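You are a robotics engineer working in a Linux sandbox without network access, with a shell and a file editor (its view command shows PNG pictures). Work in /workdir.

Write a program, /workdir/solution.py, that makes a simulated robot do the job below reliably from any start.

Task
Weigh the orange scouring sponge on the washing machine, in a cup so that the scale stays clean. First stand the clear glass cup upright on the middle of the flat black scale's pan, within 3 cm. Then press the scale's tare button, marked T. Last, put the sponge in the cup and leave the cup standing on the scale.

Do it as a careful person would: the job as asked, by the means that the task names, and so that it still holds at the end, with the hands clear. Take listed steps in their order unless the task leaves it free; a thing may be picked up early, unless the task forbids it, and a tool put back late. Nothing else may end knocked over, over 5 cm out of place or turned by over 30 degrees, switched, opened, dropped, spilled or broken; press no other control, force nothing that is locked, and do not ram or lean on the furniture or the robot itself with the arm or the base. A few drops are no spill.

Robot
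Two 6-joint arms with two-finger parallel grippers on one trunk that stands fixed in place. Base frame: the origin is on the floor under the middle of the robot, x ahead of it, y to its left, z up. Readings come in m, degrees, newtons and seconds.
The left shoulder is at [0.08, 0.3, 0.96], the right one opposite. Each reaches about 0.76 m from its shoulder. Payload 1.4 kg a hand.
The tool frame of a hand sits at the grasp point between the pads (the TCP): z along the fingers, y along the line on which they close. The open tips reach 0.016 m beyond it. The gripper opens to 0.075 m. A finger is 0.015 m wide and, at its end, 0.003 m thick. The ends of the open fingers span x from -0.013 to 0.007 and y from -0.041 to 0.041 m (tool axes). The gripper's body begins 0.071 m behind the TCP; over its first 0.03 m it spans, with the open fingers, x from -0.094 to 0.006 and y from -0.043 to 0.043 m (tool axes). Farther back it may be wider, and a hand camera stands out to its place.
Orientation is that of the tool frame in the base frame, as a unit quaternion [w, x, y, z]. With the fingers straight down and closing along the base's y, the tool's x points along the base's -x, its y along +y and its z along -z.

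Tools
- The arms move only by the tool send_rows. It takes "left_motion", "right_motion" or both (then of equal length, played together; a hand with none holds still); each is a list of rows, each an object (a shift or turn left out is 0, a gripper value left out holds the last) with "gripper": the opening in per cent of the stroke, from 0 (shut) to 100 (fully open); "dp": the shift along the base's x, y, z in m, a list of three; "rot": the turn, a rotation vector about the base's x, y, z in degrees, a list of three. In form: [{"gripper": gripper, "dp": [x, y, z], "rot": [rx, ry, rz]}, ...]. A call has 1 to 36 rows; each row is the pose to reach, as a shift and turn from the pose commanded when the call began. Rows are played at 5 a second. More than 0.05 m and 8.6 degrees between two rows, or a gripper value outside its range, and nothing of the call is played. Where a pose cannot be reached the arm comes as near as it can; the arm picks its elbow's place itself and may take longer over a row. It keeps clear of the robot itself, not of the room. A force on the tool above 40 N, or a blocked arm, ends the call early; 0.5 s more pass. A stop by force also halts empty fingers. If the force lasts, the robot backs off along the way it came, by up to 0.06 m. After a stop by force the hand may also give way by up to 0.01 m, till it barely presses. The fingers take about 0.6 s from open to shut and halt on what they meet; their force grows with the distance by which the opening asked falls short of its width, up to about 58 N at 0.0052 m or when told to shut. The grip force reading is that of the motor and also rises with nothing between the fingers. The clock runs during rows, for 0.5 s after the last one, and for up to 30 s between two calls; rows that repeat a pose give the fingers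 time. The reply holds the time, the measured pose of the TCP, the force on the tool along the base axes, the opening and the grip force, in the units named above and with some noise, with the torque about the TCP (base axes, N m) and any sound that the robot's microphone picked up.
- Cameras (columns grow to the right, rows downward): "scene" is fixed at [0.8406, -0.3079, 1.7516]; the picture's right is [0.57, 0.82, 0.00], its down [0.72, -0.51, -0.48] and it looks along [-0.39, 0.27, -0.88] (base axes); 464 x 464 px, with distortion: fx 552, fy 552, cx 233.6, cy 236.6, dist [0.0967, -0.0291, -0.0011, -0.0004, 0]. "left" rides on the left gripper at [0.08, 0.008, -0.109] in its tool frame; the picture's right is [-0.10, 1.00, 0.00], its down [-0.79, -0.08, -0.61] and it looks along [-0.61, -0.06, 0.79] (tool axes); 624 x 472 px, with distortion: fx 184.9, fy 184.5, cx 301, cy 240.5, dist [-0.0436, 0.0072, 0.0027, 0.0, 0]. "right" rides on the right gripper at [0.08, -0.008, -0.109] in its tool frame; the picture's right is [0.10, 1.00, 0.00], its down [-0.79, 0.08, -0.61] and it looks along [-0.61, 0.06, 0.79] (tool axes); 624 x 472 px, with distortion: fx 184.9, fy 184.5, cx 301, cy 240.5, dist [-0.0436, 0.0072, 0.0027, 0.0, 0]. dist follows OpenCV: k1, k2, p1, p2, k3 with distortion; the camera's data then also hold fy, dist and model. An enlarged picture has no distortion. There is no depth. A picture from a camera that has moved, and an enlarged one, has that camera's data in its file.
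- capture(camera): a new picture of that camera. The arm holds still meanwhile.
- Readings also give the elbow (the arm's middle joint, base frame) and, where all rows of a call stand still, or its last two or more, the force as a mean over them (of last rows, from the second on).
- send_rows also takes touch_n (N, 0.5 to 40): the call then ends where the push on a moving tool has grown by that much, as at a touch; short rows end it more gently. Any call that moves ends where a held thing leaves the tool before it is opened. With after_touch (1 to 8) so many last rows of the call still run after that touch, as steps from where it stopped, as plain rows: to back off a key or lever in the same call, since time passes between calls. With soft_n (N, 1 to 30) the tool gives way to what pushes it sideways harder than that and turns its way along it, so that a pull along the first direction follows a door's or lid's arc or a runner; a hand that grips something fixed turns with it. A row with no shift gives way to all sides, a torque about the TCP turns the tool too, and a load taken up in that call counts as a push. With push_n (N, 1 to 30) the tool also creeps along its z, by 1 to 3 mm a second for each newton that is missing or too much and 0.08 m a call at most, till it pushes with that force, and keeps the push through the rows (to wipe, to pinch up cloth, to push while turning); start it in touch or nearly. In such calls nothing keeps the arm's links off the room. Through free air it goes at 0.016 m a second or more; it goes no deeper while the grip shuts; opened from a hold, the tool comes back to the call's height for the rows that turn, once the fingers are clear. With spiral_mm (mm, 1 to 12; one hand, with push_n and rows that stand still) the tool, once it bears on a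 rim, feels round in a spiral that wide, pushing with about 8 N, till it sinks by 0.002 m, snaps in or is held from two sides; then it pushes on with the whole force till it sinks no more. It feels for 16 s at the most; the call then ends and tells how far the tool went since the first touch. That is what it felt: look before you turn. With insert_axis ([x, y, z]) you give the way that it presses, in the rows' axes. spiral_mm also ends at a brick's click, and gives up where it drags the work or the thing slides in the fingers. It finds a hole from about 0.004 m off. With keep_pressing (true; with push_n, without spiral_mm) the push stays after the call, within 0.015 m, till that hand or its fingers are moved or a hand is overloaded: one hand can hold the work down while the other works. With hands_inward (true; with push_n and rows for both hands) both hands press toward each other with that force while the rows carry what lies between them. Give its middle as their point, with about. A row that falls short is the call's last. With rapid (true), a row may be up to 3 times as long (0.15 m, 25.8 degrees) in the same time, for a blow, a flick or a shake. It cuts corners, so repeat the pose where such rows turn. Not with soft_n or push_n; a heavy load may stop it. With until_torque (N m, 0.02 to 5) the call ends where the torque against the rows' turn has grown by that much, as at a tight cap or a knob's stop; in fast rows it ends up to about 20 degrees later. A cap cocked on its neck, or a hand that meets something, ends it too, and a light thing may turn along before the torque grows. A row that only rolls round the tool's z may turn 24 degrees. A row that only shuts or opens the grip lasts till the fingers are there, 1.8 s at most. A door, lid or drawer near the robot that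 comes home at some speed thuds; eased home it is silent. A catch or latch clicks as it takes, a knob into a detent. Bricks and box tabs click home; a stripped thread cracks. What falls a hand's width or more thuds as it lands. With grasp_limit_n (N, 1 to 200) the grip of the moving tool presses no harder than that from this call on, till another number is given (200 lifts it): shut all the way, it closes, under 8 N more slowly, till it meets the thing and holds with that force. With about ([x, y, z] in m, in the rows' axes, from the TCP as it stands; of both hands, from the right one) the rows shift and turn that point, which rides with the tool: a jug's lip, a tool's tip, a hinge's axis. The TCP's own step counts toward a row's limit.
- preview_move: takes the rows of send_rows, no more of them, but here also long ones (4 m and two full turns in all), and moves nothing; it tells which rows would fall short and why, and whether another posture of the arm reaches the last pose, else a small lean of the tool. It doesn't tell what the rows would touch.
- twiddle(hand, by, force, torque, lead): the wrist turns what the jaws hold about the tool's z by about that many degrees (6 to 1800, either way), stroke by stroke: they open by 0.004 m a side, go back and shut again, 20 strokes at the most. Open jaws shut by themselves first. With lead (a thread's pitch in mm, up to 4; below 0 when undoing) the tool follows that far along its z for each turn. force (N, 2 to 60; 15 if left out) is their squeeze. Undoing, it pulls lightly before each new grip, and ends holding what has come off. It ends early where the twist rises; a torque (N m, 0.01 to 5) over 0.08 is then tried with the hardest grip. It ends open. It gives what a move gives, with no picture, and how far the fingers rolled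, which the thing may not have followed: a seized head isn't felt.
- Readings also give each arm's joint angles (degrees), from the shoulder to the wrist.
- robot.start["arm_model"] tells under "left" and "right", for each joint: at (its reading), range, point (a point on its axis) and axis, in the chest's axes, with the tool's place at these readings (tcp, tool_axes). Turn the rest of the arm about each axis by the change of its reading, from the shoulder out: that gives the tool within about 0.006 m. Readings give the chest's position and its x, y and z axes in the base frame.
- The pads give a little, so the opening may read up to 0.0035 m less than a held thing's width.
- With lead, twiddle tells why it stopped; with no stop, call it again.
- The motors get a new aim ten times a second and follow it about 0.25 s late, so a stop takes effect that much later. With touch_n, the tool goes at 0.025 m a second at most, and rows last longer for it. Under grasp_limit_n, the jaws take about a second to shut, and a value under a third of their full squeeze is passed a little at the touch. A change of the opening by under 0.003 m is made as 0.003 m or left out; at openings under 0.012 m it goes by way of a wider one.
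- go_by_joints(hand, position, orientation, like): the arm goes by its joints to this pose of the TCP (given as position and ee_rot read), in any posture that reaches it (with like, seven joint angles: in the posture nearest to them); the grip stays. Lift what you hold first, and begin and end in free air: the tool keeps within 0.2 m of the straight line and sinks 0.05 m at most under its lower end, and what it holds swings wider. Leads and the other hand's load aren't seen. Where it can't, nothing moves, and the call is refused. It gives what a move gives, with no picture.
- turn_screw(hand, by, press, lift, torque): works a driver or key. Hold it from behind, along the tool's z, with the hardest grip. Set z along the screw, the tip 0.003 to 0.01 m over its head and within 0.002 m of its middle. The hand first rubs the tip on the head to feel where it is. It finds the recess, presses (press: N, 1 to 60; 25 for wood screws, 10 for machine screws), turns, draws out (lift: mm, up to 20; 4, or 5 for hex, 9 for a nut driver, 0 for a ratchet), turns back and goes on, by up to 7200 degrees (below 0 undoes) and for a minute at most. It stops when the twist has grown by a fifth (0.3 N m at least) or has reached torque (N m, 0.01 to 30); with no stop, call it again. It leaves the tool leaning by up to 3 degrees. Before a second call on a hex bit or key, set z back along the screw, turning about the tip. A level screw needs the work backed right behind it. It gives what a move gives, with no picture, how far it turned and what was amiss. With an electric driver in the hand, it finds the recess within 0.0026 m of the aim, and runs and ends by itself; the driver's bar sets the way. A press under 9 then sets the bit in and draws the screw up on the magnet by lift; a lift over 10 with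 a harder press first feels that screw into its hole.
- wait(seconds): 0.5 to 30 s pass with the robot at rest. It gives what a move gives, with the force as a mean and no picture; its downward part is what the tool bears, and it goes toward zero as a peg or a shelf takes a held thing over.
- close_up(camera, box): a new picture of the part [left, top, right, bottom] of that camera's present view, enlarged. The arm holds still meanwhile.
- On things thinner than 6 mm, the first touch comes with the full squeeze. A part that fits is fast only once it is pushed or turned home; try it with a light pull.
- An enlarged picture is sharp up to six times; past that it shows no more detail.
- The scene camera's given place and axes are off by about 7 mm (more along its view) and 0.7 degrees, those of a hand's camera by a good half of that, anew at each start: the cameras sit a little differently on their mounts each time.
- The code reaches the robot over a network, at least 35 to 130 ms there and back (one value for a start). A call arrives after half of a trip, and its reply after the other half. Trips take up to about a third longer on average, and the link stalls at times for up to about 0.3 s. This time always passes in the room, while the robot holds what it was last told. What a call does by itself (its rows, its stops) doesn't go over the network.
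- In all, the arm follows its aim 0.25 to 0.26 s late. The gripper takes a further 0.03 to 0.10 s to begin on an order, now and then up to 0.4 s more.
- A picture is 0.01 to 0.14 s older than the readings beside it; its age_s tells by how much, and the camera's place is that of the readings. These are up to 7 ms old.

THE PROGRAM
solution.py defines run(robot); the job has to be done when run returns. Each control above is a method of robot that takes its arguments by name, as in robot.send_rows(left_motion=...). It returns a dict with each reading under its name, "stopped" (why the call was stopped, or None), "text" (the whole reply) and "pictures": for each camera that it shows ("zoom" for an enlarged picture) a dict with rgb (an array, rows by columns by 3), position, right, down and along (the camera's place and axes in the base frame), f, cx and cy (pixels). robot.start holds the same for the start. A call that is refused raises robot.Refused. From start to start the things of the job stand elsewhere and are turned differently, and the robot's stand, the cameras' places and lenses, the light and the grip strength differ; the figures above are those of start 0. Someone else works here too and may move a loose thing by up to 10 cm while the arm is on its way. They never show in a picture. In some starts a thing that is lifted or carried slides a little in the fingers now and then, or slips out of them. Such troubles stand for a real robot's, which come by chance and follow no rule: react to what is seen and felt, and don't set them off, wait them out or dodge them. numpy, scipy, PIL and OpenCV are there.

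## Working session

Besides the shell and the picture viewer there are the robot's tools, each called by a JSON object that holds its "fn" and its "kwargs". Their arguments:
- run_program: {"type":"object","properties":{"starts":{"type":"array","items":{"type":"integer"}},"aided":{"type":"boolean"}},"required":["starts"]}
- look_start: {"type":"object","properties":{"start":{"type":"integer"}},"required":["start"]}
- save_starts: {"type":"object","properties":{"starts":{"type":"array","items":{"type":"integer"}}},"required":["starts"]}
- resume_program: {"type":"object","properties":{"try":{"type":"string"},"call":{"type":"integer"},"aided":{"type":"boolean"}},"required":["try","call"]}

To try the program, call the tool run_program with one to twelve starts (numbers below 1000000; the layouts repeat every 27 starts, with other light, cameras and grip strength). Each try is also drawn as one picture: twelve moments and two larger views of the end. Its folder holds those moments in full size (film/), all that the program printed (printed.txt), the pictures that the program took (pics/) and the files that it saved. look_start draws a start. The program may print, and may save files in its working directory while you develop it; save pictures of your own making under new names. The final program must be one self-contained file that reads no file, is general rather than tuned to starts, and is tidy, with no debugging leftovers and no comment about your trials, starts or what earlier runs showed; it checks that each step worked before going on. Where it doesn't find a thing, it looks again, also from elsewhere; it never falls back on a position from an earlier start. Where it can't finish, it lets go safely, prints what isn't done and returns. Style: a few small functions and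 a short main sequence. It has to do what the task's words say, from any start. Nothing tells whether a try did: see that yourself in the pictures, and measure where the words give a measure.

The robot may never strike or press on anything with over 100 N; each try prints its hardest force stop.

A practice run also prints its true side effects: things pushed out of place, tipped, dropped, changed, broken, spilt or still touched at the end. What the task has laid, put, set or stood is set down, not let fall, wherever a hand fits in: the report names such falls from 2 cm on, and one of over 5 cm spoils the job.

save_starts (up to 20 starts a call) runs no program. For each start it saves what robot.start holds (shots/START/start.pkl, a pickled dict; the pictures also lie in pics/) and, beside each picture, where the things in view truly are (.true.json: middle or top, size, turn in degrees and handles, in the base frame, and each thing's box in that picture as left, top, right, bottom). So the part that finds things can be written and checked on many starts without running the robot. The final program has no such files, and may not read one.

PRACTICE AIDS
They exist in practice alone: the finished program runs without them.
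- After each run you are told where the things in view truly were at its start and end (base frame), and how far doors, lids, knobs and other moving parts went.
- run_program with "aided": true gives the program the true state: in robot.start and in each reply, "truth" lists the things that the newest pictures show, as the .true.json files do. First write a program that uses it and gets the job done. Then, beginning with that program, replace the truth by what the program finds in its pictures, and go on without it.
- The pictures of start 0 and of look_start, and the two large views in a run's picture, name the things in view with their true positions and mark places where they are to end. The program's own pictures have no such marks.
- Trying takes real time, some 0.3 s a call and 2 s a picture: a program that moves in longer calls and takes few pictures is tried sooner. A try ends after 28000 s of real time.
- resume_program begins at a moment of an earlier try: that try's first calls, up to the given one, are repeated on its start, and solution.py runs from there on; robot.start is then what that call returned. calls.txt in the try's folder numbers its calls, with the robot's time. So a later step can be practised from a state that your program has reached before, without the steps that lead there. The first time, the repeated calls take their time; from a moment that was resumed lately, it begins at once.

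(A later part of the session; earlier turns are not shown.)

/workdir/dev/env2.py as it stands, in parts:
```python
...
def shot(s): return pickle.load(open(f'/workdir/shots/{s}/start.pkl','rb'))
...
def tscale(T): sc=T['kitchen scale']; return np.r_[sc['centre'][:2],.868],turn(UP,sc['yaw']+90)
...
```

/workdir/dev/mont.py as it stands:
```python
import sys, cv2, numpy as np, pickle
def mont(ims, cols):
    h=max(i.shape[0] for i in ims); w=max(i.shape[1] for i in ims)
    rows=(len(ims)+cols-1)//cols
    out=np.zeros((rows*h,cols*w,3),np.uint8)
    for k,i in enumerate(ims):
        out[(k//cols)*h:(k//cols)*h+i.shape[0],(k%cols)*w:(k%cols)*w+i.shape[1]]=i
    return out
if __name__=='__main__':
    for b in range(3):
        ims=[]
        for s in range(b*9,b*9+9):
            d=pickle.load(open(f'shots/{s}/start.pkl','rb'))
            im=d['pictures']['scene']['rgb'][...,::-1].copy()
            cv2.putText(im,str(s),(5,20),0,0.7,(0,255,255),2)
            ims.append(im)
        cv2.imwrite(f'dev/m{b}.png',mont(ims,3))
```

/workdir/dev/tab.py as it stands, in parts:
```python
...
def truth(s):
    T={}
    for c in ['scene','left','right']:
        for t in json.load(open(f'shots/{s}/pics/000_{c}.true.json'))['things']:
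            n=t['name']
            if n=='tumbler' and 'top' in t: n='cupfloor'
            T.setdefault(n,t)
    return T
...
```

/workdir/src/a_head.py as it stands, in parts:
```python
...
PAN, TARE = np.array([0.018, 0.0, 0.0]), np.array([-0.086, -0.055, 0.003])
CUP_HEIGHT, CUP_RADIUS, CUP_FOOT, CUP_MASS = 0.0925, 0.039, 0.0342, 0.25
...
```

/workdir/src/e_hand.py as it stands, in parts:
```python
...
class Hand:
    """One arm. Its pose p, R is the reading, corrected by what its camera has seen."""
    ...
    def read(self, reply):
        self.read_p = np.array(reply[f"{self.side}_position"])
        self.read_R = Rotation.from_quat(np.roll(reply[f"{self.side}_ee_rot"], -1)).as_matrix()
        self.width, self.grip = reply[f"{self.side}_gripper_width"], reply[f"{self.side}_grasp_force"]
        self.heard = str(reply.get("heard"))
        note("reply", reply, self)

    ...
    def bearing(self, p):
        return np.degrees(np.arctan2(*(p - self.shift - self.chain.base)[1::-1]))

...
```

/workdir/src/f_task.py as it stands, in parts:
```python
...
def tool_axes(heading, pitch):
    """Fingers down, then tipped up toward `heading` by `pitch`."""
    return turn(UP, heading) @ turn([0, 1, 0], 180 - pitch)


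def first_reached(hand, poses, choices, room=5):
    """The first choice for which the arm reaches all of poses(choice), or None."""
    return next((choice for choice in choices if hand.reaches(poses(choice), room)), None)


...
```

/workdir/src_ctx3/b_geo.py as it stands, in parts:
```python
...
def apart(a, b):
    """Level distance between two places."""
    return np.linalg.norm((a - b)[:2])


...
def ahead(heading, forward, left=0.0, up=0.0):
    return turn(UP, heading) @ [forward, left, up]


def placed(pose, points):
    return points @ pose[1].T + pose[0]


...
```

```bash
cd /workdir && cat src/f_task.py
```

```text
# ---- Poses

def tool_axes(heading, pitch):
    """Fingers down, then tipped up toward `heading` by `pitch`."""
    return turn(UP, heading) @ turn([0, 1, 0], 180 - pitch)


def first_reached(hand, poses, choices, room=5):
    """The first choice for which the arm reaches all of poses(choice), or None."""
    return next((choice for choice in choices if hand.reaches(poses(choice), room)), None)


def pinch_pose(edge, heading, pitch, depth):
    """Fingers reaching `depth` below a point on a thing's top edge, with what they cover centred on it."""
    R, slope = tool_axes(heading, pitch), np.radians(pitch)
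    return edge + ahead(heading, (depth * np.tan(slope) - 0.014 * np.cos(slope)) / 2, 0, -depth) - R @ TIP, R


def raised(hand, pose, height):
    """The pose higher up and a little nearer to the shoulder."""
    return pose[0] + ahead(hand.bearing(pose[0]), -0.25 * height, 0, height), pose[1]


def lowest(R):
    """The least height of the TCP at which the hand's camera clears the scale."""
    return TOP + SCALE_HEIGHT + 0.018 - (R @ CAMERA)[2]


def hover(hand, place, back=0.03):
    """Brings the hand well above the things, to where its camera looks down at a place."""
    heading = hand.bearing(place)

    def pose(choice):
        return np.r_[place[:2], TOP + 0.18] - ahead(heading, back + choice[0]), tool_axes(heading, choice[1])
    choices = [(more, pitch) for more in np.arange(0, 0.5, 0.01) for pitch in range(20, 46, 2)]
    hand.move(*pose(first_reached(hand, lambda choice: [pose(choice)], choices, 7) or choices[0]))


def park(hand):
    hand.move(hand.chain.base + [0.2, 0, 0.05], tool_axes(0, 15))


# ---- Finding the things

def survey(robot, hands):
    """Finds the scale and brings the nearer hand's camera into line with it."""
    for back, side in ((0.12, 0.0), (0.16, 0.05), (0.09, -0.04)):
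        scale = spot_scale(Scene(robot), np.array([0.6, 0.0]), 0.55)
        for hand in hands:
            scale = scale or spot_scale(hand, hand.p + [0.3, 0, 0], 0.35)
        if scale is None:
            for hand in hands:
                hand.move(hand.chain.base + [0.2, side, 0.03 + back], tool_axes(0, 30))
            continue
        hand = min(hands, key=lambda hand: apart(hand.chain.base, scale[0]))
        hover(hand, scale[0] + [0, side, 0], back)
        if hand.measure_mount() and hand.locate(scale):
            return hand, scale
        park(hand)
    raise Unfinished("the scale was not found")


def guesses(hand, scale, spot, near):
    """Places to look for a thing: where it was, where the scene camera has it, where the hand sees it from afar."""
    yield near
    for side in (0.0, 0.1, -0.05):
        park(hand)
        yield spot(Scene(hand.robot), scale[0], 0.33)
        hover(hand, scale[0] + [0, side, 0], 0.12)
        hand.locate(scale)
        yield spot(hand, scale[0], 0.28)


def seek_cup(hand, scale, near):
    def spot(camera, place, reach):
        return spot_cup(camera, scale, place, reach)
    for guess in guesses(hand, scale, spot, near):
        if guess is not None:
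            hover(hand, guess)
            hand.locate(scale)
            cup = check_cup(hand, ground(scale, guess))
            cup = spot(hand, guess, 0.1) if cup is None else cup
            if cup is not None:
                return cup
    raise Unfinished("the glass is not to be seen standing upright")


def seek_sponge(hand, scale, near):
    def spot(camera, place, reach):
        return (spot_sponge(camera, place, reach) or [None])[0]
    for guess in guesses(hand, scale, spot, near):
        if guess is not None:
            hover(hand, guess, 0.06)
            sponge = spot_sponge(hand, guess, 0.03) or spot_sponge(hand, guess, 0.12)
            if sponge:
                return sponge
    raise Unfinished("the sponge is not to be seen where it can be taken")


# ---- The glass

def rim_pose(hand, foot, pitch):
    heading = hand.bearing(foot)
    return pinch_pose(foot + ahead(heading, 0, -CUP_RADIUS, CUP_HEIGHT), heading, pitch, 0.018)


def steer_by_cup(hand, cup):
    """From close by, corrects the hand's place by the glass. False if that is no longer there."""
    seen = check_cup(hand, cup, 0.34, 0.02)
    if seen is None or apart(seen, cup) > 0.036:
        return False
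    hand.shift += cup - seen
    return True


def draw_nearer(hand, scale, cup):
    """Draws a glass that is too far for a grip on its rim toward the robot, lightly between the fingertips."""
    heading = hand.bearing(cup)

    def pose(pitch, back, up=0.0):
        R = tool_axes(heading, pitch)
        return np.r_[cup[:2], max(TOP + 0.07, lowest(R) - 0.003)] + ahead(heading, -0.013 - back, 0, up), R

    def approach(back, up):
        hand.settle(*pose(pitch, back, up), within=0.003)
        return steer_by_cup(hand, cup)

    def pinch(back):
        hand.jaws(OPEN)
        hand.settle(*pose(pitch, back), step=0.005)
        hand.jaws(0.071, 5, grasp_limit_n=3)
        note("drag", None, hand, pose(pitch, back)[0], pitch, back)
        return hand.grip > 2 and hand.width > 0.072
    pitch = first_reached(hand, lambda pitch: [pose(pitch, 0.008)], range(60, 76), 3) or 76
    hand.jaws(OPEN)
    if approach(0.06, 0.045) and approach(0.04, 0) and any(pinch(back) for back in (0.016, 0.01, 0.004, -0.002)):
        pulls = [ahead(heading + side, -0.045) for side in sorted(range(-75, 76, 5), key=abs)]
        pull = max(pulls, key=lambda pull: min(off_scale(scale, cup + pull), CUP_FOOT + 0.02))
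        hand.move(hand.p + pull + 0.003 * UP, pose(pitch, 0)[1], step=0.004)
        note("drag2", None, hand, pose(pitch, 0)[0], pitch)
        cup = cup + pull
    hand.jaws(OPEN)
    hand.move(hand.p + ahead(heading, -0.035, 0, 0.04), hand.R)
    return cup


def carry_cup(hand, scale, cup, pan, pitch):
    """Takes the glass by its rim and stands it on the pan. Returns where it should be now."""
    grip = rim_pose(hand, cup, pitch)
    hand.jaws(0.034)
    hand.settle(*raised(hand, grip, 0.04), within=0.003)
    if not steer_by_cup(hand, cup):
        return cup
    hand.move(*grip, step=0.008)
    hand.jaws(0, 5, grasp_limit_n=25)
    note("rim", None, hand, grip[0], pitch)
    hand.taken_at, hand.load, p, R = grip, CUP_MASS, *rim_pose(hand, pan, pitch)
    lift = raised(hand, grip, pan[2] + 0.015 - cup[2])
    if hand.width > 0.002:
        hand.settle(*lift, step=0.012, within=0.005)
        note("lift", None, hand, lift[0])
    if hand.width > 0.002 and hand.p[2] > lift[0][2] - 0.007:
        hand.settle(p + 0.015 * UP, R, step=0.012, within=0.004)
        note("carry", None, hand, p + 0.015 * UP)
        hand.locate(scale, far=0.035)
        foot = check_cup(hand, pan + hand.p - p, 0.3)
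        p = p if foot is None else hand.p + pan - foot
    else:
        p, R = np.r_[hand.p[:2], grip[0][2]], hand.R
    if hand.width > 0.002:
        hand.move(p + 0.008 * UP, R, step=0.005)
        hand.move(p - 0.001 * UP, R, step=0.004)
        note("down", None, hand, p)
        hand.load = 0.0
        hand.move(hand.p - 0.001 * UP, R)
        note("down", None, hand, p)
    release(hand, 0.03)
    return ground(scale, hand.p + ahead(hand.bearing(hand.p), 0.01, CUP_RADIUS))


def release(hand, width):
    hand.jaws(width)
    hand.load, hand.taken_at = 0.0, None
    hand.move(*raised(hand, (hand.p, hand.R), 0.045), step=0.012)


def stand_cup(hand, scale, cup, within):
    """Sees to it that the glass stands that near the pan's middle, and returns its foot."""
    pan = placed(scale, PAN)
    for _ in range(14):
        cup = seek_cup(hand, scale, cup)
        if apart(cup, pan) < within:
            return cup
        pitch = first_reached(hand, lambda pitch: [raised(hand, rim_pose(hand, foot, pitch), height)
                                                   for foot in (cup, pan) for height in (0, 0.04)], range(25, 68))
        cup = carry_cup(hand, scale, cup, pan, pitch) if pitch else draw_nearer(hand, scale, cup)
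    raise Unfinished("the glass does not stand on the middle of the pan")


# ---- The tare button

def press_tare(hand, scale):
    button = placed(scale, TARE)

    def pose(pitch, height):
        R = tool_axes(hand.bearing(button), pitch)
        return button + height * UP - R @ TIP, R
    pitch = first_reached(hand, lambda pitch: [pose(pitch, 0), pose(pitch, 0.12)], range(30, 56)) or 56
    hand.move(*pose(pitch, 0.12))
    hand.jaws(0, grasp_limit_n=10)
    for depth in (0.008, 0.014, 0.02, 0.026):
        hand.move(*pose(pitch, 0.06), step=0.015)
        hand.locate(scale)
        hand.settle(*pose(pitch, 0.008), step=0.015)
        hand.move(*pose(pitch, -depth), step=0.004)
        note("press", None, hand, pose(pitch, 0)[0], pitch)
        clicked = "click" in hand.heard
        if clicked:
            break
    hand.move(*pose(pitch, 0.12), step=0.015)
    if not clicked:
        raise Unfinished("the tare button did not click")


# ---- The sponge

def take_sponge(hand, sponge):
    """Pinches the sponge across its thickness and lifts it. Returns the pitch and its near lower edge in tool axes, or None."""
    top, radial = sponge[0], hand.bearing(sponge[0])
    along = radial + (np.degrees(np.arctan2(sponge[1][1, 1], sponge[1][0, 1])) - radial + 90) % 180 - 90

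    def pose(pitch, back=0.0, up=0.0):
        """At the edge of its reach the hand stands more askew, and the fingers turn the sponge as they slide in."""
        skew = np.interp(pitch, [45, 58], [20, 30])
        heading = along + np.clip(radial - along, -skew, skew)
        depth = min(0.022, pinch_pose(top, heading, pitch, 0)[0][2] - lowest(tool_axes(heading, pitch)))
        slide = depth * np.tan(np.radians(pitch)) / 2
        p, R = pinch_pose(top + ahead(heading, slide) - ahead(along, slide), heading, pitch, depth)
        return raised(hand, (p + back * (depth + 0.006) * R[:, 2] / R[2, 2], R), up)
    pitch = first_reached(hand, lambda pitch: [pose(pitch), pose(pitch, up=0.075)], range(10, 70))
    if pitch is None:
        raise Unfinished("the sponge is out of reach")
    hand.jaws(np.interp(pitch, [30, 58], [0.055, 0.06]))
    hand.move(*pose(pitch, 1, 0.075))
    hand.settle(*pose(pitch, 1, np.interp(pitch, [30, 58], [0.012, 0.07])), step=0.015, within=0.003)
    seen = spot_sponge(hand, top, 0.015)
    if seen is None or apart(seen[0], top) > 0.02:
        hand.move(*pose(pitch, 1, 0.075))
        return None
    top = seen[0]
    hand.settle(*pose(pitch, 1), step=0.01)
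    note("sentry", hand.look(block(top, 0.05, 0.04)), hand, pose(pitch, 1)[0], pitch)
    hand.move(*pose(pitch), step=0.005)
    note("sdown", hand.look(block(top, 0.05, 0.04)), hand, pose(pitch)[0], pitch, radial - along)
    note("side", Scene(hand.robot).look(block(top + [0, 0.06, 0.02], 0.07, 0.04)), None)
    hand.jaws(0.018, grasp_limit_n=200)
    lengthwise = unit(np.cross(hand.R[:, 1], UP))
    hand.taken_at, edge = pose(pitch), hand.R.T @ (top - SPONGE_LENGTH / 2 * lengthwise - SPONGE_HEIGHT * UP - hand.p)
    note("sgrip", None, hand, pose(pitch)[0])
    hand.move(*pose(pitch, up=0.075), step=0.012)
    note("slift", hand.look(block(hand.p - 0.02 * UP, 0.05, 0.05)), hand, None)
    if hand.grip > 3:
        return pitch, edge * [1, 0, 1]
    put_back(hand)


def insert_sponge(hand, cup, taken, edge):
    """Lowers the held sponge, tipped so that its near lower edge leads, till it rests in the mouth of the glass."""
    def pose(pitch, height):
        heading, tip = hand.bearing(cup), np.radians(2 * (pitch - taken))
        R = tool_axes(heading, pitch)
        return cup + ahead(heading, -0.035 * np.cos(tip), 0, CUP_HEIGHT - 0.035 * np.sin(tip) + height) - R @ edge, R
    wanted = max(min(taken + 45, 70), taken + 20)
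    pitch = first_reached(hand, lambda pitch: [pose(pitch, 0.05), pose(pitch, 0)],
                          sorted(range(taken + 10, 83), key=lambda pitch: abs(pitch - wanted)))
    if pitch is None:
        raise Unfinished("the glass is out of reach with the sponge")
    p, R = pose(pitch, 0.05)
    hand.move(np.r_[(0.75 * hand.p + 0.25 * p)[:2], max(p[2], hand.p[2]) + 0.02], hand.R, step=0.015)
    hand.settle(p, R, step=0.015, within=0.003)
    if not steer_by_cup(hand, cup):
        return put_back(hand)
    note("held", None, hand, p, taken, pitch)
    hand.settle(*pose(pitch, 0.036), step=0.005)
    note("held", hand.look(block(cup + CUP_HEIGHT * UP, 0.06, 0.06)), hand, pose(pitch, 0.036)[0])
    hand.move(*pose(pitch, -0.008), step=0.004)
    note("into", hand.look(block(cup + CUP_HEIGHT * UP, 0.06, 0.06)), hand, pose(pitch, -0.008)[0])
    release(hand, 0.055)


def push_sponge(hand, cup):
    """With the fingertips, rolls a sponge that sticks in the mouth of the glass onto its end and pushes it down."""
    heading = hand.bearing(cup)

    def pose(pitch, forward, up):
        return pinch_pose(cup + ahead(heading, forward, 0, CUP_HEIGHT + up), heading, pitch, 0)
    pitch = first_reached(hand, lambda pitch: [pose(pitch, 0.017, 0.07)], range(15, 65)) or 65
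    hand.move(*pose(pitch, 0.017, 0.07))
    hand.jaws(0.016)
    for place in ((0.017, 0.05), (-0.005, 0.02), (-0.012, -0.016)):
        if not steer_by_cup(hand, cup):
            break
        hand.move(*pose(pitch, *place), step=0.005)
        note("poke", hand.look(block(cup + CUP_HEIGHT * UP, 0.06, 0.06)), hand, pose(pitch, *place)[0], pitch)
    hand.move(*raised(hand, (hand.p, hand.R), max(0.0, cup[2] + CUP_HEIGHT + 0.06 - hand.p[2])), step=0.012)


def put_sponge(hand, scale, cup, near):
    """Sees to it that the sponge is down in the glass, and the glass still on the middle of the pan."""
    for _ in range(8):
        cup = stand_cup(hand, scale, cup, within=0.024)
        filled, out = sponge_at_cup(hand, cup)
        if filled > 0.12 and out < 0.005:
            return
        if filled > 0.12:
            push_sponge(hand, cup)
        else:
            sponge = seek_sponge(hand, scale, near)
            near, grip = sponge[0], take_sponge(hand, sponge)
            if grip:
                insert_sponge(hand, cup, *grip)
    raise Unfinished("the sponge is not down in the glass")


def put_back(hand):
    """Sets what the hand still holds down where it took it."""
    if hand.taken_at:
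        hand.move(*raised(hand, hand.taken_at, max(0.0, hand.p[2] - hand.taken_at[0][2])), step=0.012)
        hand.move(*hand.taken_at, step=0.006)
        release(hand, hand.width + 0.025)


def run(robot):
    hands = [Hand(robot, side) for side in ("left", "right")]
    try:
        for hand in hands:
            park(hand)
        hand, scale = survey(robot, hands)
        cup = stand_cup(hand, scale, spot_cup(Scene(robot), scale, scale[0], 0.33), within=0.014)
        press_tare(hand, scale)
        put_sponge(hand, scale, cup, None)
        print("Done: the sponge is in the glass on the tared scale.")
    except (Unfinished, robot.Refused) as trouble:
        print("Not done:", trouble)
    for hand in hands:
        put_back(hand)
        park(hand)
```

```bash
cd /workdir && cp -r src src_ctx5 && ls runs | tail -5 && cat runs/027_start1/notes.txt | cut -c1-200 | head -90
```

```text
026_start17
026_start26
027_start1
027_start14
027_start18
scale S 0.55 0.83 at 657,175,868
mount H 0.81 -4.23 -3.73 7.55
locate H 0.88 162.0 -6.45 6.81 -6.37 1.52 5.58 -1.38
cups S 0.49 0.39 0.36
cup S 0.69 106.0 at 720,360,846 err -2,9,-4 tilt 0
locate H 0.68 96.0 -0.71 -3.81 -0.24 0.4 -0.44 0.11
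cup H 0.7 106.0 at 713,361,855 err -9,10,5 tilt 0
cup H 0.61 106.0 at 712,361,856 err -10,10,6 tilt 0
rim H 55.0 off -1,1,-4 w 8 g 23.0 F [-6.  0.  1.] L -19
   ! 29.9 stopped in row 6 (left hand): the held thing left the tool; the comman None w 0
lift H off 3,0,24 w 0 g 19.6 F [-7. -1. -3.] L 250
locate H 0.66 87.0 -0.35 -0.76 -1.86 0.13 -0.23 0.14
cup H 0.69 106.0 at 708,346,855 err -7,11,5 tilt 0
cup H 0.62 106.0 at 706,348,857 err -9,13,7 tilt 0
rim H 52.0 off 2,-1,2 w 6 g 24.3 F [-3.  0.  1.] L 50
lift H off 0,-1,0 w 6 g 23.7 F [-5. -0. -3.] L 250
carry H off 1,-1,-2 w 6 g 23.4 F [ 3. -1. -2.] L 331
locate H 0.84 76.0 7.59 2.09 0.96 -0.34 0.46 -0.19
cup H 0.45 106.0 at 672,166,875 err -4,4,0 tilt 3
down H off 3,-2,3 w 6 g 23.4 F [-2.  1. -3.] L 331
down H off 3,-2,2 w 6 g 23.2 F [ 0. -1.  0.] L 0
locate H 0.68 136.0 -2.61 0.55 -2.95 -0.04 0.16 -0.07
cup H 0.62 106.0 at 679,173,871 err -4,6,3 tilt 0
locate H 0.83 162.0 5.06 -2.85 -1.59 0.07 0.23 -0.49
   ! 85.4 None click w 0
press H 35.0 off 5,-1,0 w 0 g 17.6 F [-4.  1.  0.] L 65
locate H 0.72 126.0 -6.96 2.12 2.75 0.02 -0.21 0.41
cup H 0.62 106.0 at 679,175,871 err -4,8,3 tilt 0
fill H 0.0 0.0 | sp 30,-141,-76 top -46 cup 683,167,914 0
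sponge S 1.12 0.94 at 682,28,914 err -2,5,-2
sponge H 1.79 1.0 at 686,25,915 err 2,2,-1
sponge H 1.75 0.98 at 688,24,914 err 4,1,-2
sentry H 65.0 off 4,-2,7 w 60 g 0.1 F [ 7. -2.  2.] L -50
sdown H 65.0 54.4 off 2,0,2 w 60 g 0.1 F [ 5. -1.  0.] L -50 | sp-tcp 24,-11,28 bk 700,12,880 -79.0
side S
   ! 122.0 stopped in row 2 (left hand): the held thing left the tool; the comman None w 18
sgrip H off 4,0,4 w 18 g 7.8 F [-0. -0. -0.] L -50
slift H | sp-tcp 24,0,32 bk 695,18,880 -76.0
cup H 0.6 47.0 at 693,166,862 err 9,-1,-6 tilt 0
held H 65.0 82.0 off -15,9,6 w 18 g 7.3 F [ 4. -1.  0.] L 21 | sp -12,4,90 top 127 cup 684,167,914 0
held H off -1,1,-1 w 18 g 7.6 F [ 1.  0. -0.] L 42 | sp 3,1,68 top 105 cup 684,167,914 0
into H off -1,1,-5 w 18 g 8.1 F [-2.  1. -1.] L 42 | sp 3,1,21 top 58 cup 684,167,914 0
locate H 0.7 146.0 -12.36 7.63 8.35 -0.12 -0.01 -0.05
cup H 0.53 106.0 at 680,174,871 err -4,7,3 tilt 0
fill H 0.19 0.17 | sp -1,0,13 top 57 cup 684,167,914 0
cup H 0.48 86.0 at 675,176,876 err -9,9,8 tilt 0
poke H 60.0 off 0,-1,0 w 16 g 0.2 F [ 9. -1.  4.] L 0 | sp -3,-1,16 top 61 cup 684,167,914 0
cup H 0.44 81.0 at 687,173,866 err 3,6,-2 tilt 0
poke H 60.0 off 7,-4,20 w 16 g 0.1 F [ 2. -1.  3.] L 0 | sp -9,-2,10 top 51 cup 681,168,916 4
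cup H 0.35 94.0 at 687,168,862 err 6,0,-8 tilt 4
poke H 60.0 off 8,-2,29 w 16 g 0.2 F [ 2. -1.  3.] L 0 | sp -1,0,-11 top 20 cup 650,180,914 0
locate H 0.6 131.0 -10.6 5.15 9.84 0.01 -0.19 0.07
cup H 0.31 106.0 at 658,182,865 err 8,2,-3 tilt 0
cups H 0.4 0.31 0.29
cup H 0.52 106.0 at 646,184,869 err -4,4,1 tilt 0
cup H 0.47 106.0 at 652,182,867 err 2,2,-1 tilt 0
rim H 50.0 off 0,-1,4 w 5 g 25.0 F [ 2. -2.  2.] L 25
   ! 185.8 stopped in row 5 (left hand): the held thing left the tool; the comman None w 0
lift H off 7,-4,10 w 0 g 45.2 F [-2.  0. -2.] L 281
locate H 0.59 128.0 -4.11 2.98 0.95 0.07 0.22 0.0
cup H 0.54 106.0 at 644,180,871 err -5,5,3 tilt 0
cup H 0.51 106.0 at 651,174,866 err 2,-1,-2 tilt 0
rim H 50.0 off 3,0,10 w 3 g 24.2 F [-3.  0.  1.] L 0
lift H off 2,0,2 w 3 g 24.2 F [ 6. -2. -0.] L 250
carry H off 1,-2,4 w 3 g 22.4 F [-4.  2. -0.] L 67
locate H 0.71 75.0 -13.12 10.03 6.49 -0.14 -0.19 0.37
cup H 0.33 106.0 at 694,159,872 err -5,4,3 tilt 1
down H off 0,-2,4 w 3 g 21.8 F [-10.   2.  -3.] L 67
down H off 0,-3,3 w 3 g 22.8 F [-10.   3.  -3.] L 0
locate H 0.78 108.0 4.15 -4.76 -1.29 0.27 0.03 -0.03
cup H 0.55 106.0 at 669,185,870 err -4,7,2 tilt 0
fill H 0.32 0.03 | sp 0,0,-16 top 16 cup 673,178,914 0
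cup H 0.51 80.0 at 670,184,870 err -3,6,2 tilt 0
poke H 57.0 off -1,0,-3 w 15 g 0.2 F [-8.  2. -6.] L 0 | sp 0,0,-16 top 16 cup 673,178,914 0
cup H 0.5 91.0 at 674,183,869 err 1,5,1 tilt 0
poke H 57.0 off -2,-1,-4 w 15 g 0.1 F [-4.  2. -3.] L 0 | sp 0,0,-16 top 16 cup 673,178,914 0
cup H 0.47 106.0 at 674,178,866 err 1,0,-2 tilt 0
poke H 57.0 off 5,2,10 w 15 g 0.1 F [-5.  2.  0.] L 0 | sp 0,-1,-27 top 7 cup 673,178,914 0
locate H 0.62 128.0 -8.46 7.59 5.43 -0.2 0.07 -0.32
cup H 0.55 106.0 at 671,184,871 err -4,6,3 tilt 0
fill H 0.33 0.01 | sp 0,-1,-25 top 8 cup 675,178,914 0
cup H 0.5 77.0 at 671,187,871 err -4,9,3 tilt 0
poke H 57.0 off -2,0,-2 w 15 g 0.1 F [ 2. -0.  1.] L 0 | sp 0,-1,-25 top 8 cup 675,178,914 0
cup H 0.48 91.0 at 673,182,870 err -2,4,2 tilt 0
poke H 57.0 off -1,-1,-3 w 15 g 0.0 F [-6.  1. -2.] L 0 | sp 0,-1,-25 top 8 cup 675,178,914 0
cup H 0.49 106.0 at 678,177,866 err 3,-1,-2 tilt 0
poke H 57.0 off 4,0,13 w 15 g 0.1 F [ 7. -1.  3.] L 0 | sp 1,-1,-26 top 7 cup 677,177,914 0
locate H 0.58 138.0 -10.51 4.77 6.91 0.13 0.01 -0.12
cup H 0.54 106.0 at 673,184,870 err -4,7,2 tilt 0
fill H 0.33 0.01 | sp 0,0,-25 top 8 cup 677,177,914 0
```

```bash
cd /workdir && cat dev/env2.py dev/tab.py dev/show.py dev/e10.py | head -120
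```

```text
import sys,pickle,json,glob,time
sys.path.insert(0,'/workdir/dev')
from mont import mont
from tab import truth
for f in sorted(glob.glob('/workdir/src/[a-f]_*.py')): exec(open(f).read())
NOTES=[]
def note(tag,pic,cam,place=None,*vals): NOTES.append((tag,place,np.round(vals,2)))
def shot(s): return pickle.load(open(f'/workdir/shots/{s}/start.pkl','rb'))
def log(run):
    L=pickle.load(open(f'/workdir/runs/{run}/log.pkl','rb'))
    for l in L:
        if l['pic']['rgb'].ndim<3: l['pic']['rgb']=cv2.imdecode(l['pic']['rgb'],1)
    return L
class Fixed:
    def __init__(s,pic): s.pic=pic
    def look(s,points=None): return s.pic
def tscale(T): sc=T['kitchen scale']; return np.r_[sc['centre'][:2],.868],turn(UP,sc['yaw']+90)
def tfoot(T): return np.array(T['tumbler']['centre'])-[0,0,.046]
def draw(pic,lines,sc=1,im=None,col=(0,255,0)):
    if im is None: im=cv2.resize((255*(pic['rgb'][...,::-1]/255.)**0.75).astype(np.uint8),None,fx=sc,fy=sc,interpolation=cv2.INTER_CUBIC)
    for e in np.clip((project(pic,lines)+0.5)*sc-0.5,-3000,3000): cv2.line(im,tuple(np.round(e[0]*16).astype(int)),tuple(np.round((e[0]*0.5+e[1]*0.5)*16).astype(int)),col,1,cv2.LINE_AA,4)
    return im
import json,pickle,numpy as np
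np.set_printoptions(precision=3,suppress=True,linewidth=200)
def truth(s):
    T={}
    for c in ['scene','left','right']:
        for t in json.load(open(f'shots/{s}/pics/000_{c}.true.json'))['things']:
            n=t['name']
            if n=='tumbler' and 'top' in t: n='cupfloor'
            T.setdefault(n,t)
    return T
if __name__=='__main__':
  for s in range(30):
    T=truth(s); d=pickle.load(open(f'shots/{s}/start.pkl','rb'))
    g=lambda n,k: T.get(n,{}).get(k)
    print(s,'cup',g('tumbler','centre'),g('tumbler','size'),'pan',g('kitchen scale pan','top'),g('kitchen scale pan','yaw'),'T',g('kitchen scale tare button','centre'),'sp',g('scouring sponge','centre'),g('scouring sponge','top_z'),'bk',g('soap basket','yaw'),'pw',g('washing powder box','yaw'))
  for s in range(30):
    d=pickle.load(open(f'shots/{s}/start.pkl','rb'))
    p=d['pictures']['scene']
    print(s,d['left_position'],d['right_position'],d['left_ee_rot'],d['chest position'],p['position'],p['f'],p['rgb'].shape,d['pictures']['left']['f'],d['pictures']['left']['rgb'].shape)
  names=set()
  for s in range(30): names|=set(truth(s))
  print(names)
import sys,pickle,cv2,numpy as np
sys.path.insert(0,'/workdir/dev')
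from mont import mont
# usage: show.py tags|indices(comma) cols size RUN...
tags=sys.argv[1].split(','); S=int(sys.argv[3]); ims=[]
for run in sys.argv[4:]:
  for i,l in enumerate(pickle.load(open(f'runs/{run}/log.pkl','rb'))):
    if tags!=['all'] and l['tag'] not in tags and str(i) not in tags: continue
    rgb=l['pic']['rgb']; rgb=cv2.imdecode(rgb,1) if rgb.ndim<3 else rgb
    im=(255*(rgb[...,::-1]/255.)**0.75).astype(np.uint8)
    h,w=im.shape[:2]; k=S/max(h,w); im=cv2.resize(im,None,fx=k,fy=k,interpolation=cv2.INTER_AREA if k<1 else cv2.INTER_CUBIC)
    im=cv2.resize(im,(S,int(S*0.76))) if h!=w else np.pad(cv2.resize(im,(int(S*0.76),)*2),((0,0),(0,S-int(S*0.76)),(0,0)))
    cv2.putText(im,f"{run[9:]} {i} {l['tag']}",(4,16),0,0.5,(0,255,255),1); ims.append(im)
cv2.imwrite('dev/m.png',mont(ims,int(sys.argv[2])))


def tr(hand):
    hand.read(hand.robot.capture(camera=hand.side)) if False else _truth(hand.robot.wait(seconds=0.5))
    return np.array(TRUE["scouring sponge"]["centre"]), np.array(TRUE["tumbler"]["centre"]) + [0, 0, 0.046]
def st(hand, rim0, heading):
    sp, rim = tr(hand); A = turn(UP, heading)
    return f"sp {mm(A.T @ (sp - rim))} h{mm(TRUE['scouring sponge']['top_z'] - sp[2])} cup {mm((A.T @ (rim - rim0))[:2])} {TRUE['tumbler']['tilt']}d"
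def run(robot):
    robot.start["pictures"] = {s: take(robot, s, None) for s in ("scene", "left", "right")}
    hand = Hand(robot, SIDE)
    sp, rim0 = tr(hand); heading = hand.bearing(rim0); inside = hand.R.T @ (sp - hand.p); scene = Scene(robot)
    hand.move(hand.p + [-0.01, 0, 0.05], hand.R)
    for pitch, dx, dy in TRIALS:
        sp, rim0 = tr(hand)
        R = tool_axes(heading, pitch); goal = rim0 + ahead(heading, dx, dy, 0.052); p = goal - R @ inside
        hand.settle(p + 0.004 * UP, R)
        for _ in range(2):
            p = hand.p + goal - tr(hand)[0]; hand.settle(p, R, within=0.001)
        inside = hand.R.T @ (tr(hand)[0] - hand.p)
        out = [st(hand, rim0, heading)]
        for z in DOWN:
            hand.move(p + (z - 0.052) * UP, R, step=0.004); out.append(st(hand, rim0, heading))
        print(pitch, dx, dy, hand.reaches([(p, R), (p - 0.06 * UP, R)], 2), " | ".join(out), "off", mm(hand.p - p - (z - 0.052) * UP))
        note("into", scene.look(block(rim0, 0.05, 0.05)), scene)
        hand.move(p + 0.005 * UP, R, step=0.008)
    pickle.dump(LOG, open("log.pkl", "wb"))
```

```bash
cd /workdir && cat > dev/t23.py <<'E'
exec(open('/workdir/dev/env2.py').read())
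class Rb: pass
for s in range(27):
    T=truth(s); r=Rb(); r.start=shot(s); scale=tscale(T); pan=placed(scale,PAN)
    hand=min([Hand(r,x) for x in('left','right')],key=lambda h:apart(h.chain.base,scale[0]))
    bk=np.array(T['soap basket']['centre']); b=hand.bearing(pan)
    def mp(h,p,f,u): return pan+ahead(h,f,0,CUP_HEIGHT+u),tool_axes(h,p)
    out=[]
    for off in (-12,0,12):
        h=b+off
        p2=first_reached(hand,lambda p:[mp(h,p,.017,u) for u in(.026,.06)],range(20,70))
        p3=first_reached(hand,lambda p:[mp(h,p,.005,u) for u in(.012,.06)],range(92,40,-1))
        cam=((pan-ahead(h,.12)-scale[0])@scale[1])[:2]
        out.append(f"{off}: p2 {p2} p3 {p3} d {apart(pan-ahead(h,.12),bk)*1000:.0f} cam {np.round(cam*1000)}")
    print(s,hand.side[0],round(apart(pan,hand.chain.base),3),' | '.join(out))
E
python3 dev/t23.py
```

```text
0 r 0.561 -12: p2 42 p3 92 d 104 cam [-61. -90.] | 0: p2 41 p3 92 d 79 cam [ -40. -105.] | 12: p2 42 p3 92 d 55 cam [ -17. -115.]
1 l 0.631 -12: p2 56 p3 92 d 229 cam [-92.  49.] | 0: p2 56 p3 92 d 213 cam [-99.  25.] | 12: p2 56 p3 92 d 195 cam [-102.   -0.]
2 l 0.468 -12: p2 23 p3 92 d 210 cam [-100.   20.] | 0: p2 23 p3 92 d 191 cam [-102.   -5.] | 12: p2 23 p3 92 d 171 cam [-98. -30.]
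3 l 0.468 -12: p2 23 p3 92 d 210 cam [-100.   20.] | 0: p2 23 p3 92 d 191 cam [-102.   -5.] | 12: p2 23 p3 92 d 171 cam [-98. -30.]
4 l 0.468 -12: p2 23 p3 92 d 210 cam [-100.   20.] | 0: p2 23 p3 92 d 191 cam [-102.   -5.] | 12: p2 23 p3 92 d 171 cam [-98. -30.]
5 r 0.561 -12: p2 42 p3 92 d 104 cam [-61. -90.] | 0: p2 41 p3 92 d 79 cam [ -40. -105.] | 12: p2 42 p3 92 d 55 cam [ -17. -115.]
6 l 0.469 -12: p2 23 p3 92 d 218 cam [-98.  32.] | 0: p2 23 p3 92 d 201 cam [-102.    8.] | 12: p2 23 p3 92 d 181 cam [-101.  -17.]
7 l 0.469 -12: p2 23 p3 92 d 210 cam [-100.   20.] | 0: p2 23 p3 92 d 191 cam [-102.   -5.] | 12: p2 23 p3 92 d 171 cam [-98. -30.]
8 l 0.468 -12: p2 23 p3 92 d 210 cam [-100.   20.] | 0: p2 23 p3 92 d 191 cam [-102.   -5.] | 12: p2 23 p3 92 d 171 cam [-98. -30.]
9 r 0.561 -12: p2 42 p3 92 d 104 cam [-61. -90.] | 0: p2 41 p3 92 d 79 cam [ -40. -105.] | 12: p2 42 p3 92 d 55 cam [ -17. -115.]
10 l 0.501 -12: p2 29 p3 92 d 239 cam [-83.  65.] | 0: p2 29 p3 92 d 225 cam [-94.  43.] | 12: p2 29 p3 92 d 209 cam [-101.   19.]
11 l 0.468 -12: p2 23 p3 92 d 210 cam [-100.   20.] | 0: p2 23 p3 92 d 191 cam [-102.   -5.] | 12: p2 23 p3 92 d 171 cam [-98. -30.]
12 l 0.469 -12: p2 23 p3 92 d 210 cam [-100.   20.] | 0: p2 23 p3 92 d 191 cam [-102.   -5.] | 12: p2 23 p3 92 d 171 cam [-98. -30.]
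13 l 0.469 -12: p2 23 p3 92 d 218 cam [-98.  32.] | 0: p2 23 p3 92 d 201 cam [-102.    8.] | 12: p2 23 p3 92 d 181 cam [-101.  -17.]
14 l 0.632 -12: p2 56 p3 92 d 229 cam [-92.  49.] | 0: p2 56 p3 92 d 213 cam [-99.  25.] | 12: p2 56 p3 92 d 195 cam [-102.   -0.]
15 l 0.518 -12: p2 33 p3 92 d 210 cam [-100.   20.] | 0: p2 33 p3 92 d 191 cam [-102.   -5.] | 12: p2 33 p3 92 d 171 cam [-98. -29.]
16 l 0.468 -12: p2 23 p3 92 d 210 cam [-100.   20.] | 0: p2 23 p3 92 d 191 cam [-102.   -5.] | 12: p2 23 p3 92 d 171 cam [-98. -30.]
17 r 0.561 -12: p2 42 p3 92 d 104 cam [-61. -90.] | 0: p2 41 p3 92 d 79 cam [ -40. -105.] | 12: p2 42 p3 92 d 55 cam [ -17. -115.]
18 r 0.561 -12: p2 42 p3 92 d 104 cam [-61. -90.] | 0: p2 41 p3 92 d 79 cam [ -40. -105.] | 12: p2 42 p3 92 d 55 cam [ -17. -115.]
19 l 0.574 -12: p2 44 p3 92 d 224 cam [-95.  41.] | 0: p2 44 p3 92 d 207 cam [-101.   17.] | 12: p2 44 p3 92 d 189 cam [-102.   -8.]
20 r 0.561 -12: p2 42 p3 92 d 104 cam [-61. -90.] | 0: p2 41 p3 92 d 79 cam [ -40. -105.] | 12: p2 42 p3 92 d 55 cam [ -17. -115.]
21 r 0.605 -12: p2 51 p3 92 d 98 cam [-57. -93.] | 0: p2 50 p3 92 d 73 cam [ -36. -107.] | 12: p2 51 p3 92 d 49 cam [ -13. -116.]
22 r 0.561 -12: p2 42 p3 92 d 104 cam [-61. -90.] | 0: p2 41 p3 92 d 79 cam [ -40. -105.] | 12: p2 42 p3 92 d 55 cam [ -17. -115.]
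23 l 0.469 -12: p2 23 p3 92 d 218 cam [-98.  32.] | 0: p2 23 p3 92 d 201 cam [-102.    8.] | 12: p2 23 p3 92 d 181 cam [-101.  -17.]
24 r 0.561 -12: p2 42 p3 92 d 104 cam [-61. -90.] | 0: p2 41 p3 92 d 79 cam [ -40. -105.] | 12: p2 42 p3 92 d 55 cam [ -17. -115.]
25 r 0.561 -12: p2 42 p3 92 d 104 cam [-61. -90.] | 0: p2 41 p3 92 d 79 cam [ -40. -105.] | 12: p2 42 p3 92 d 55 cam [ -17. -115.]
26 r 0.561 -12: p2 42 p3 92 d 104 cam [-61. -90.] | 0: p2 41 p3 92 d 79 cam [ -40. -105.] | 12: p2 42 p3 92 d 55 cam [ -17. -115.]
```

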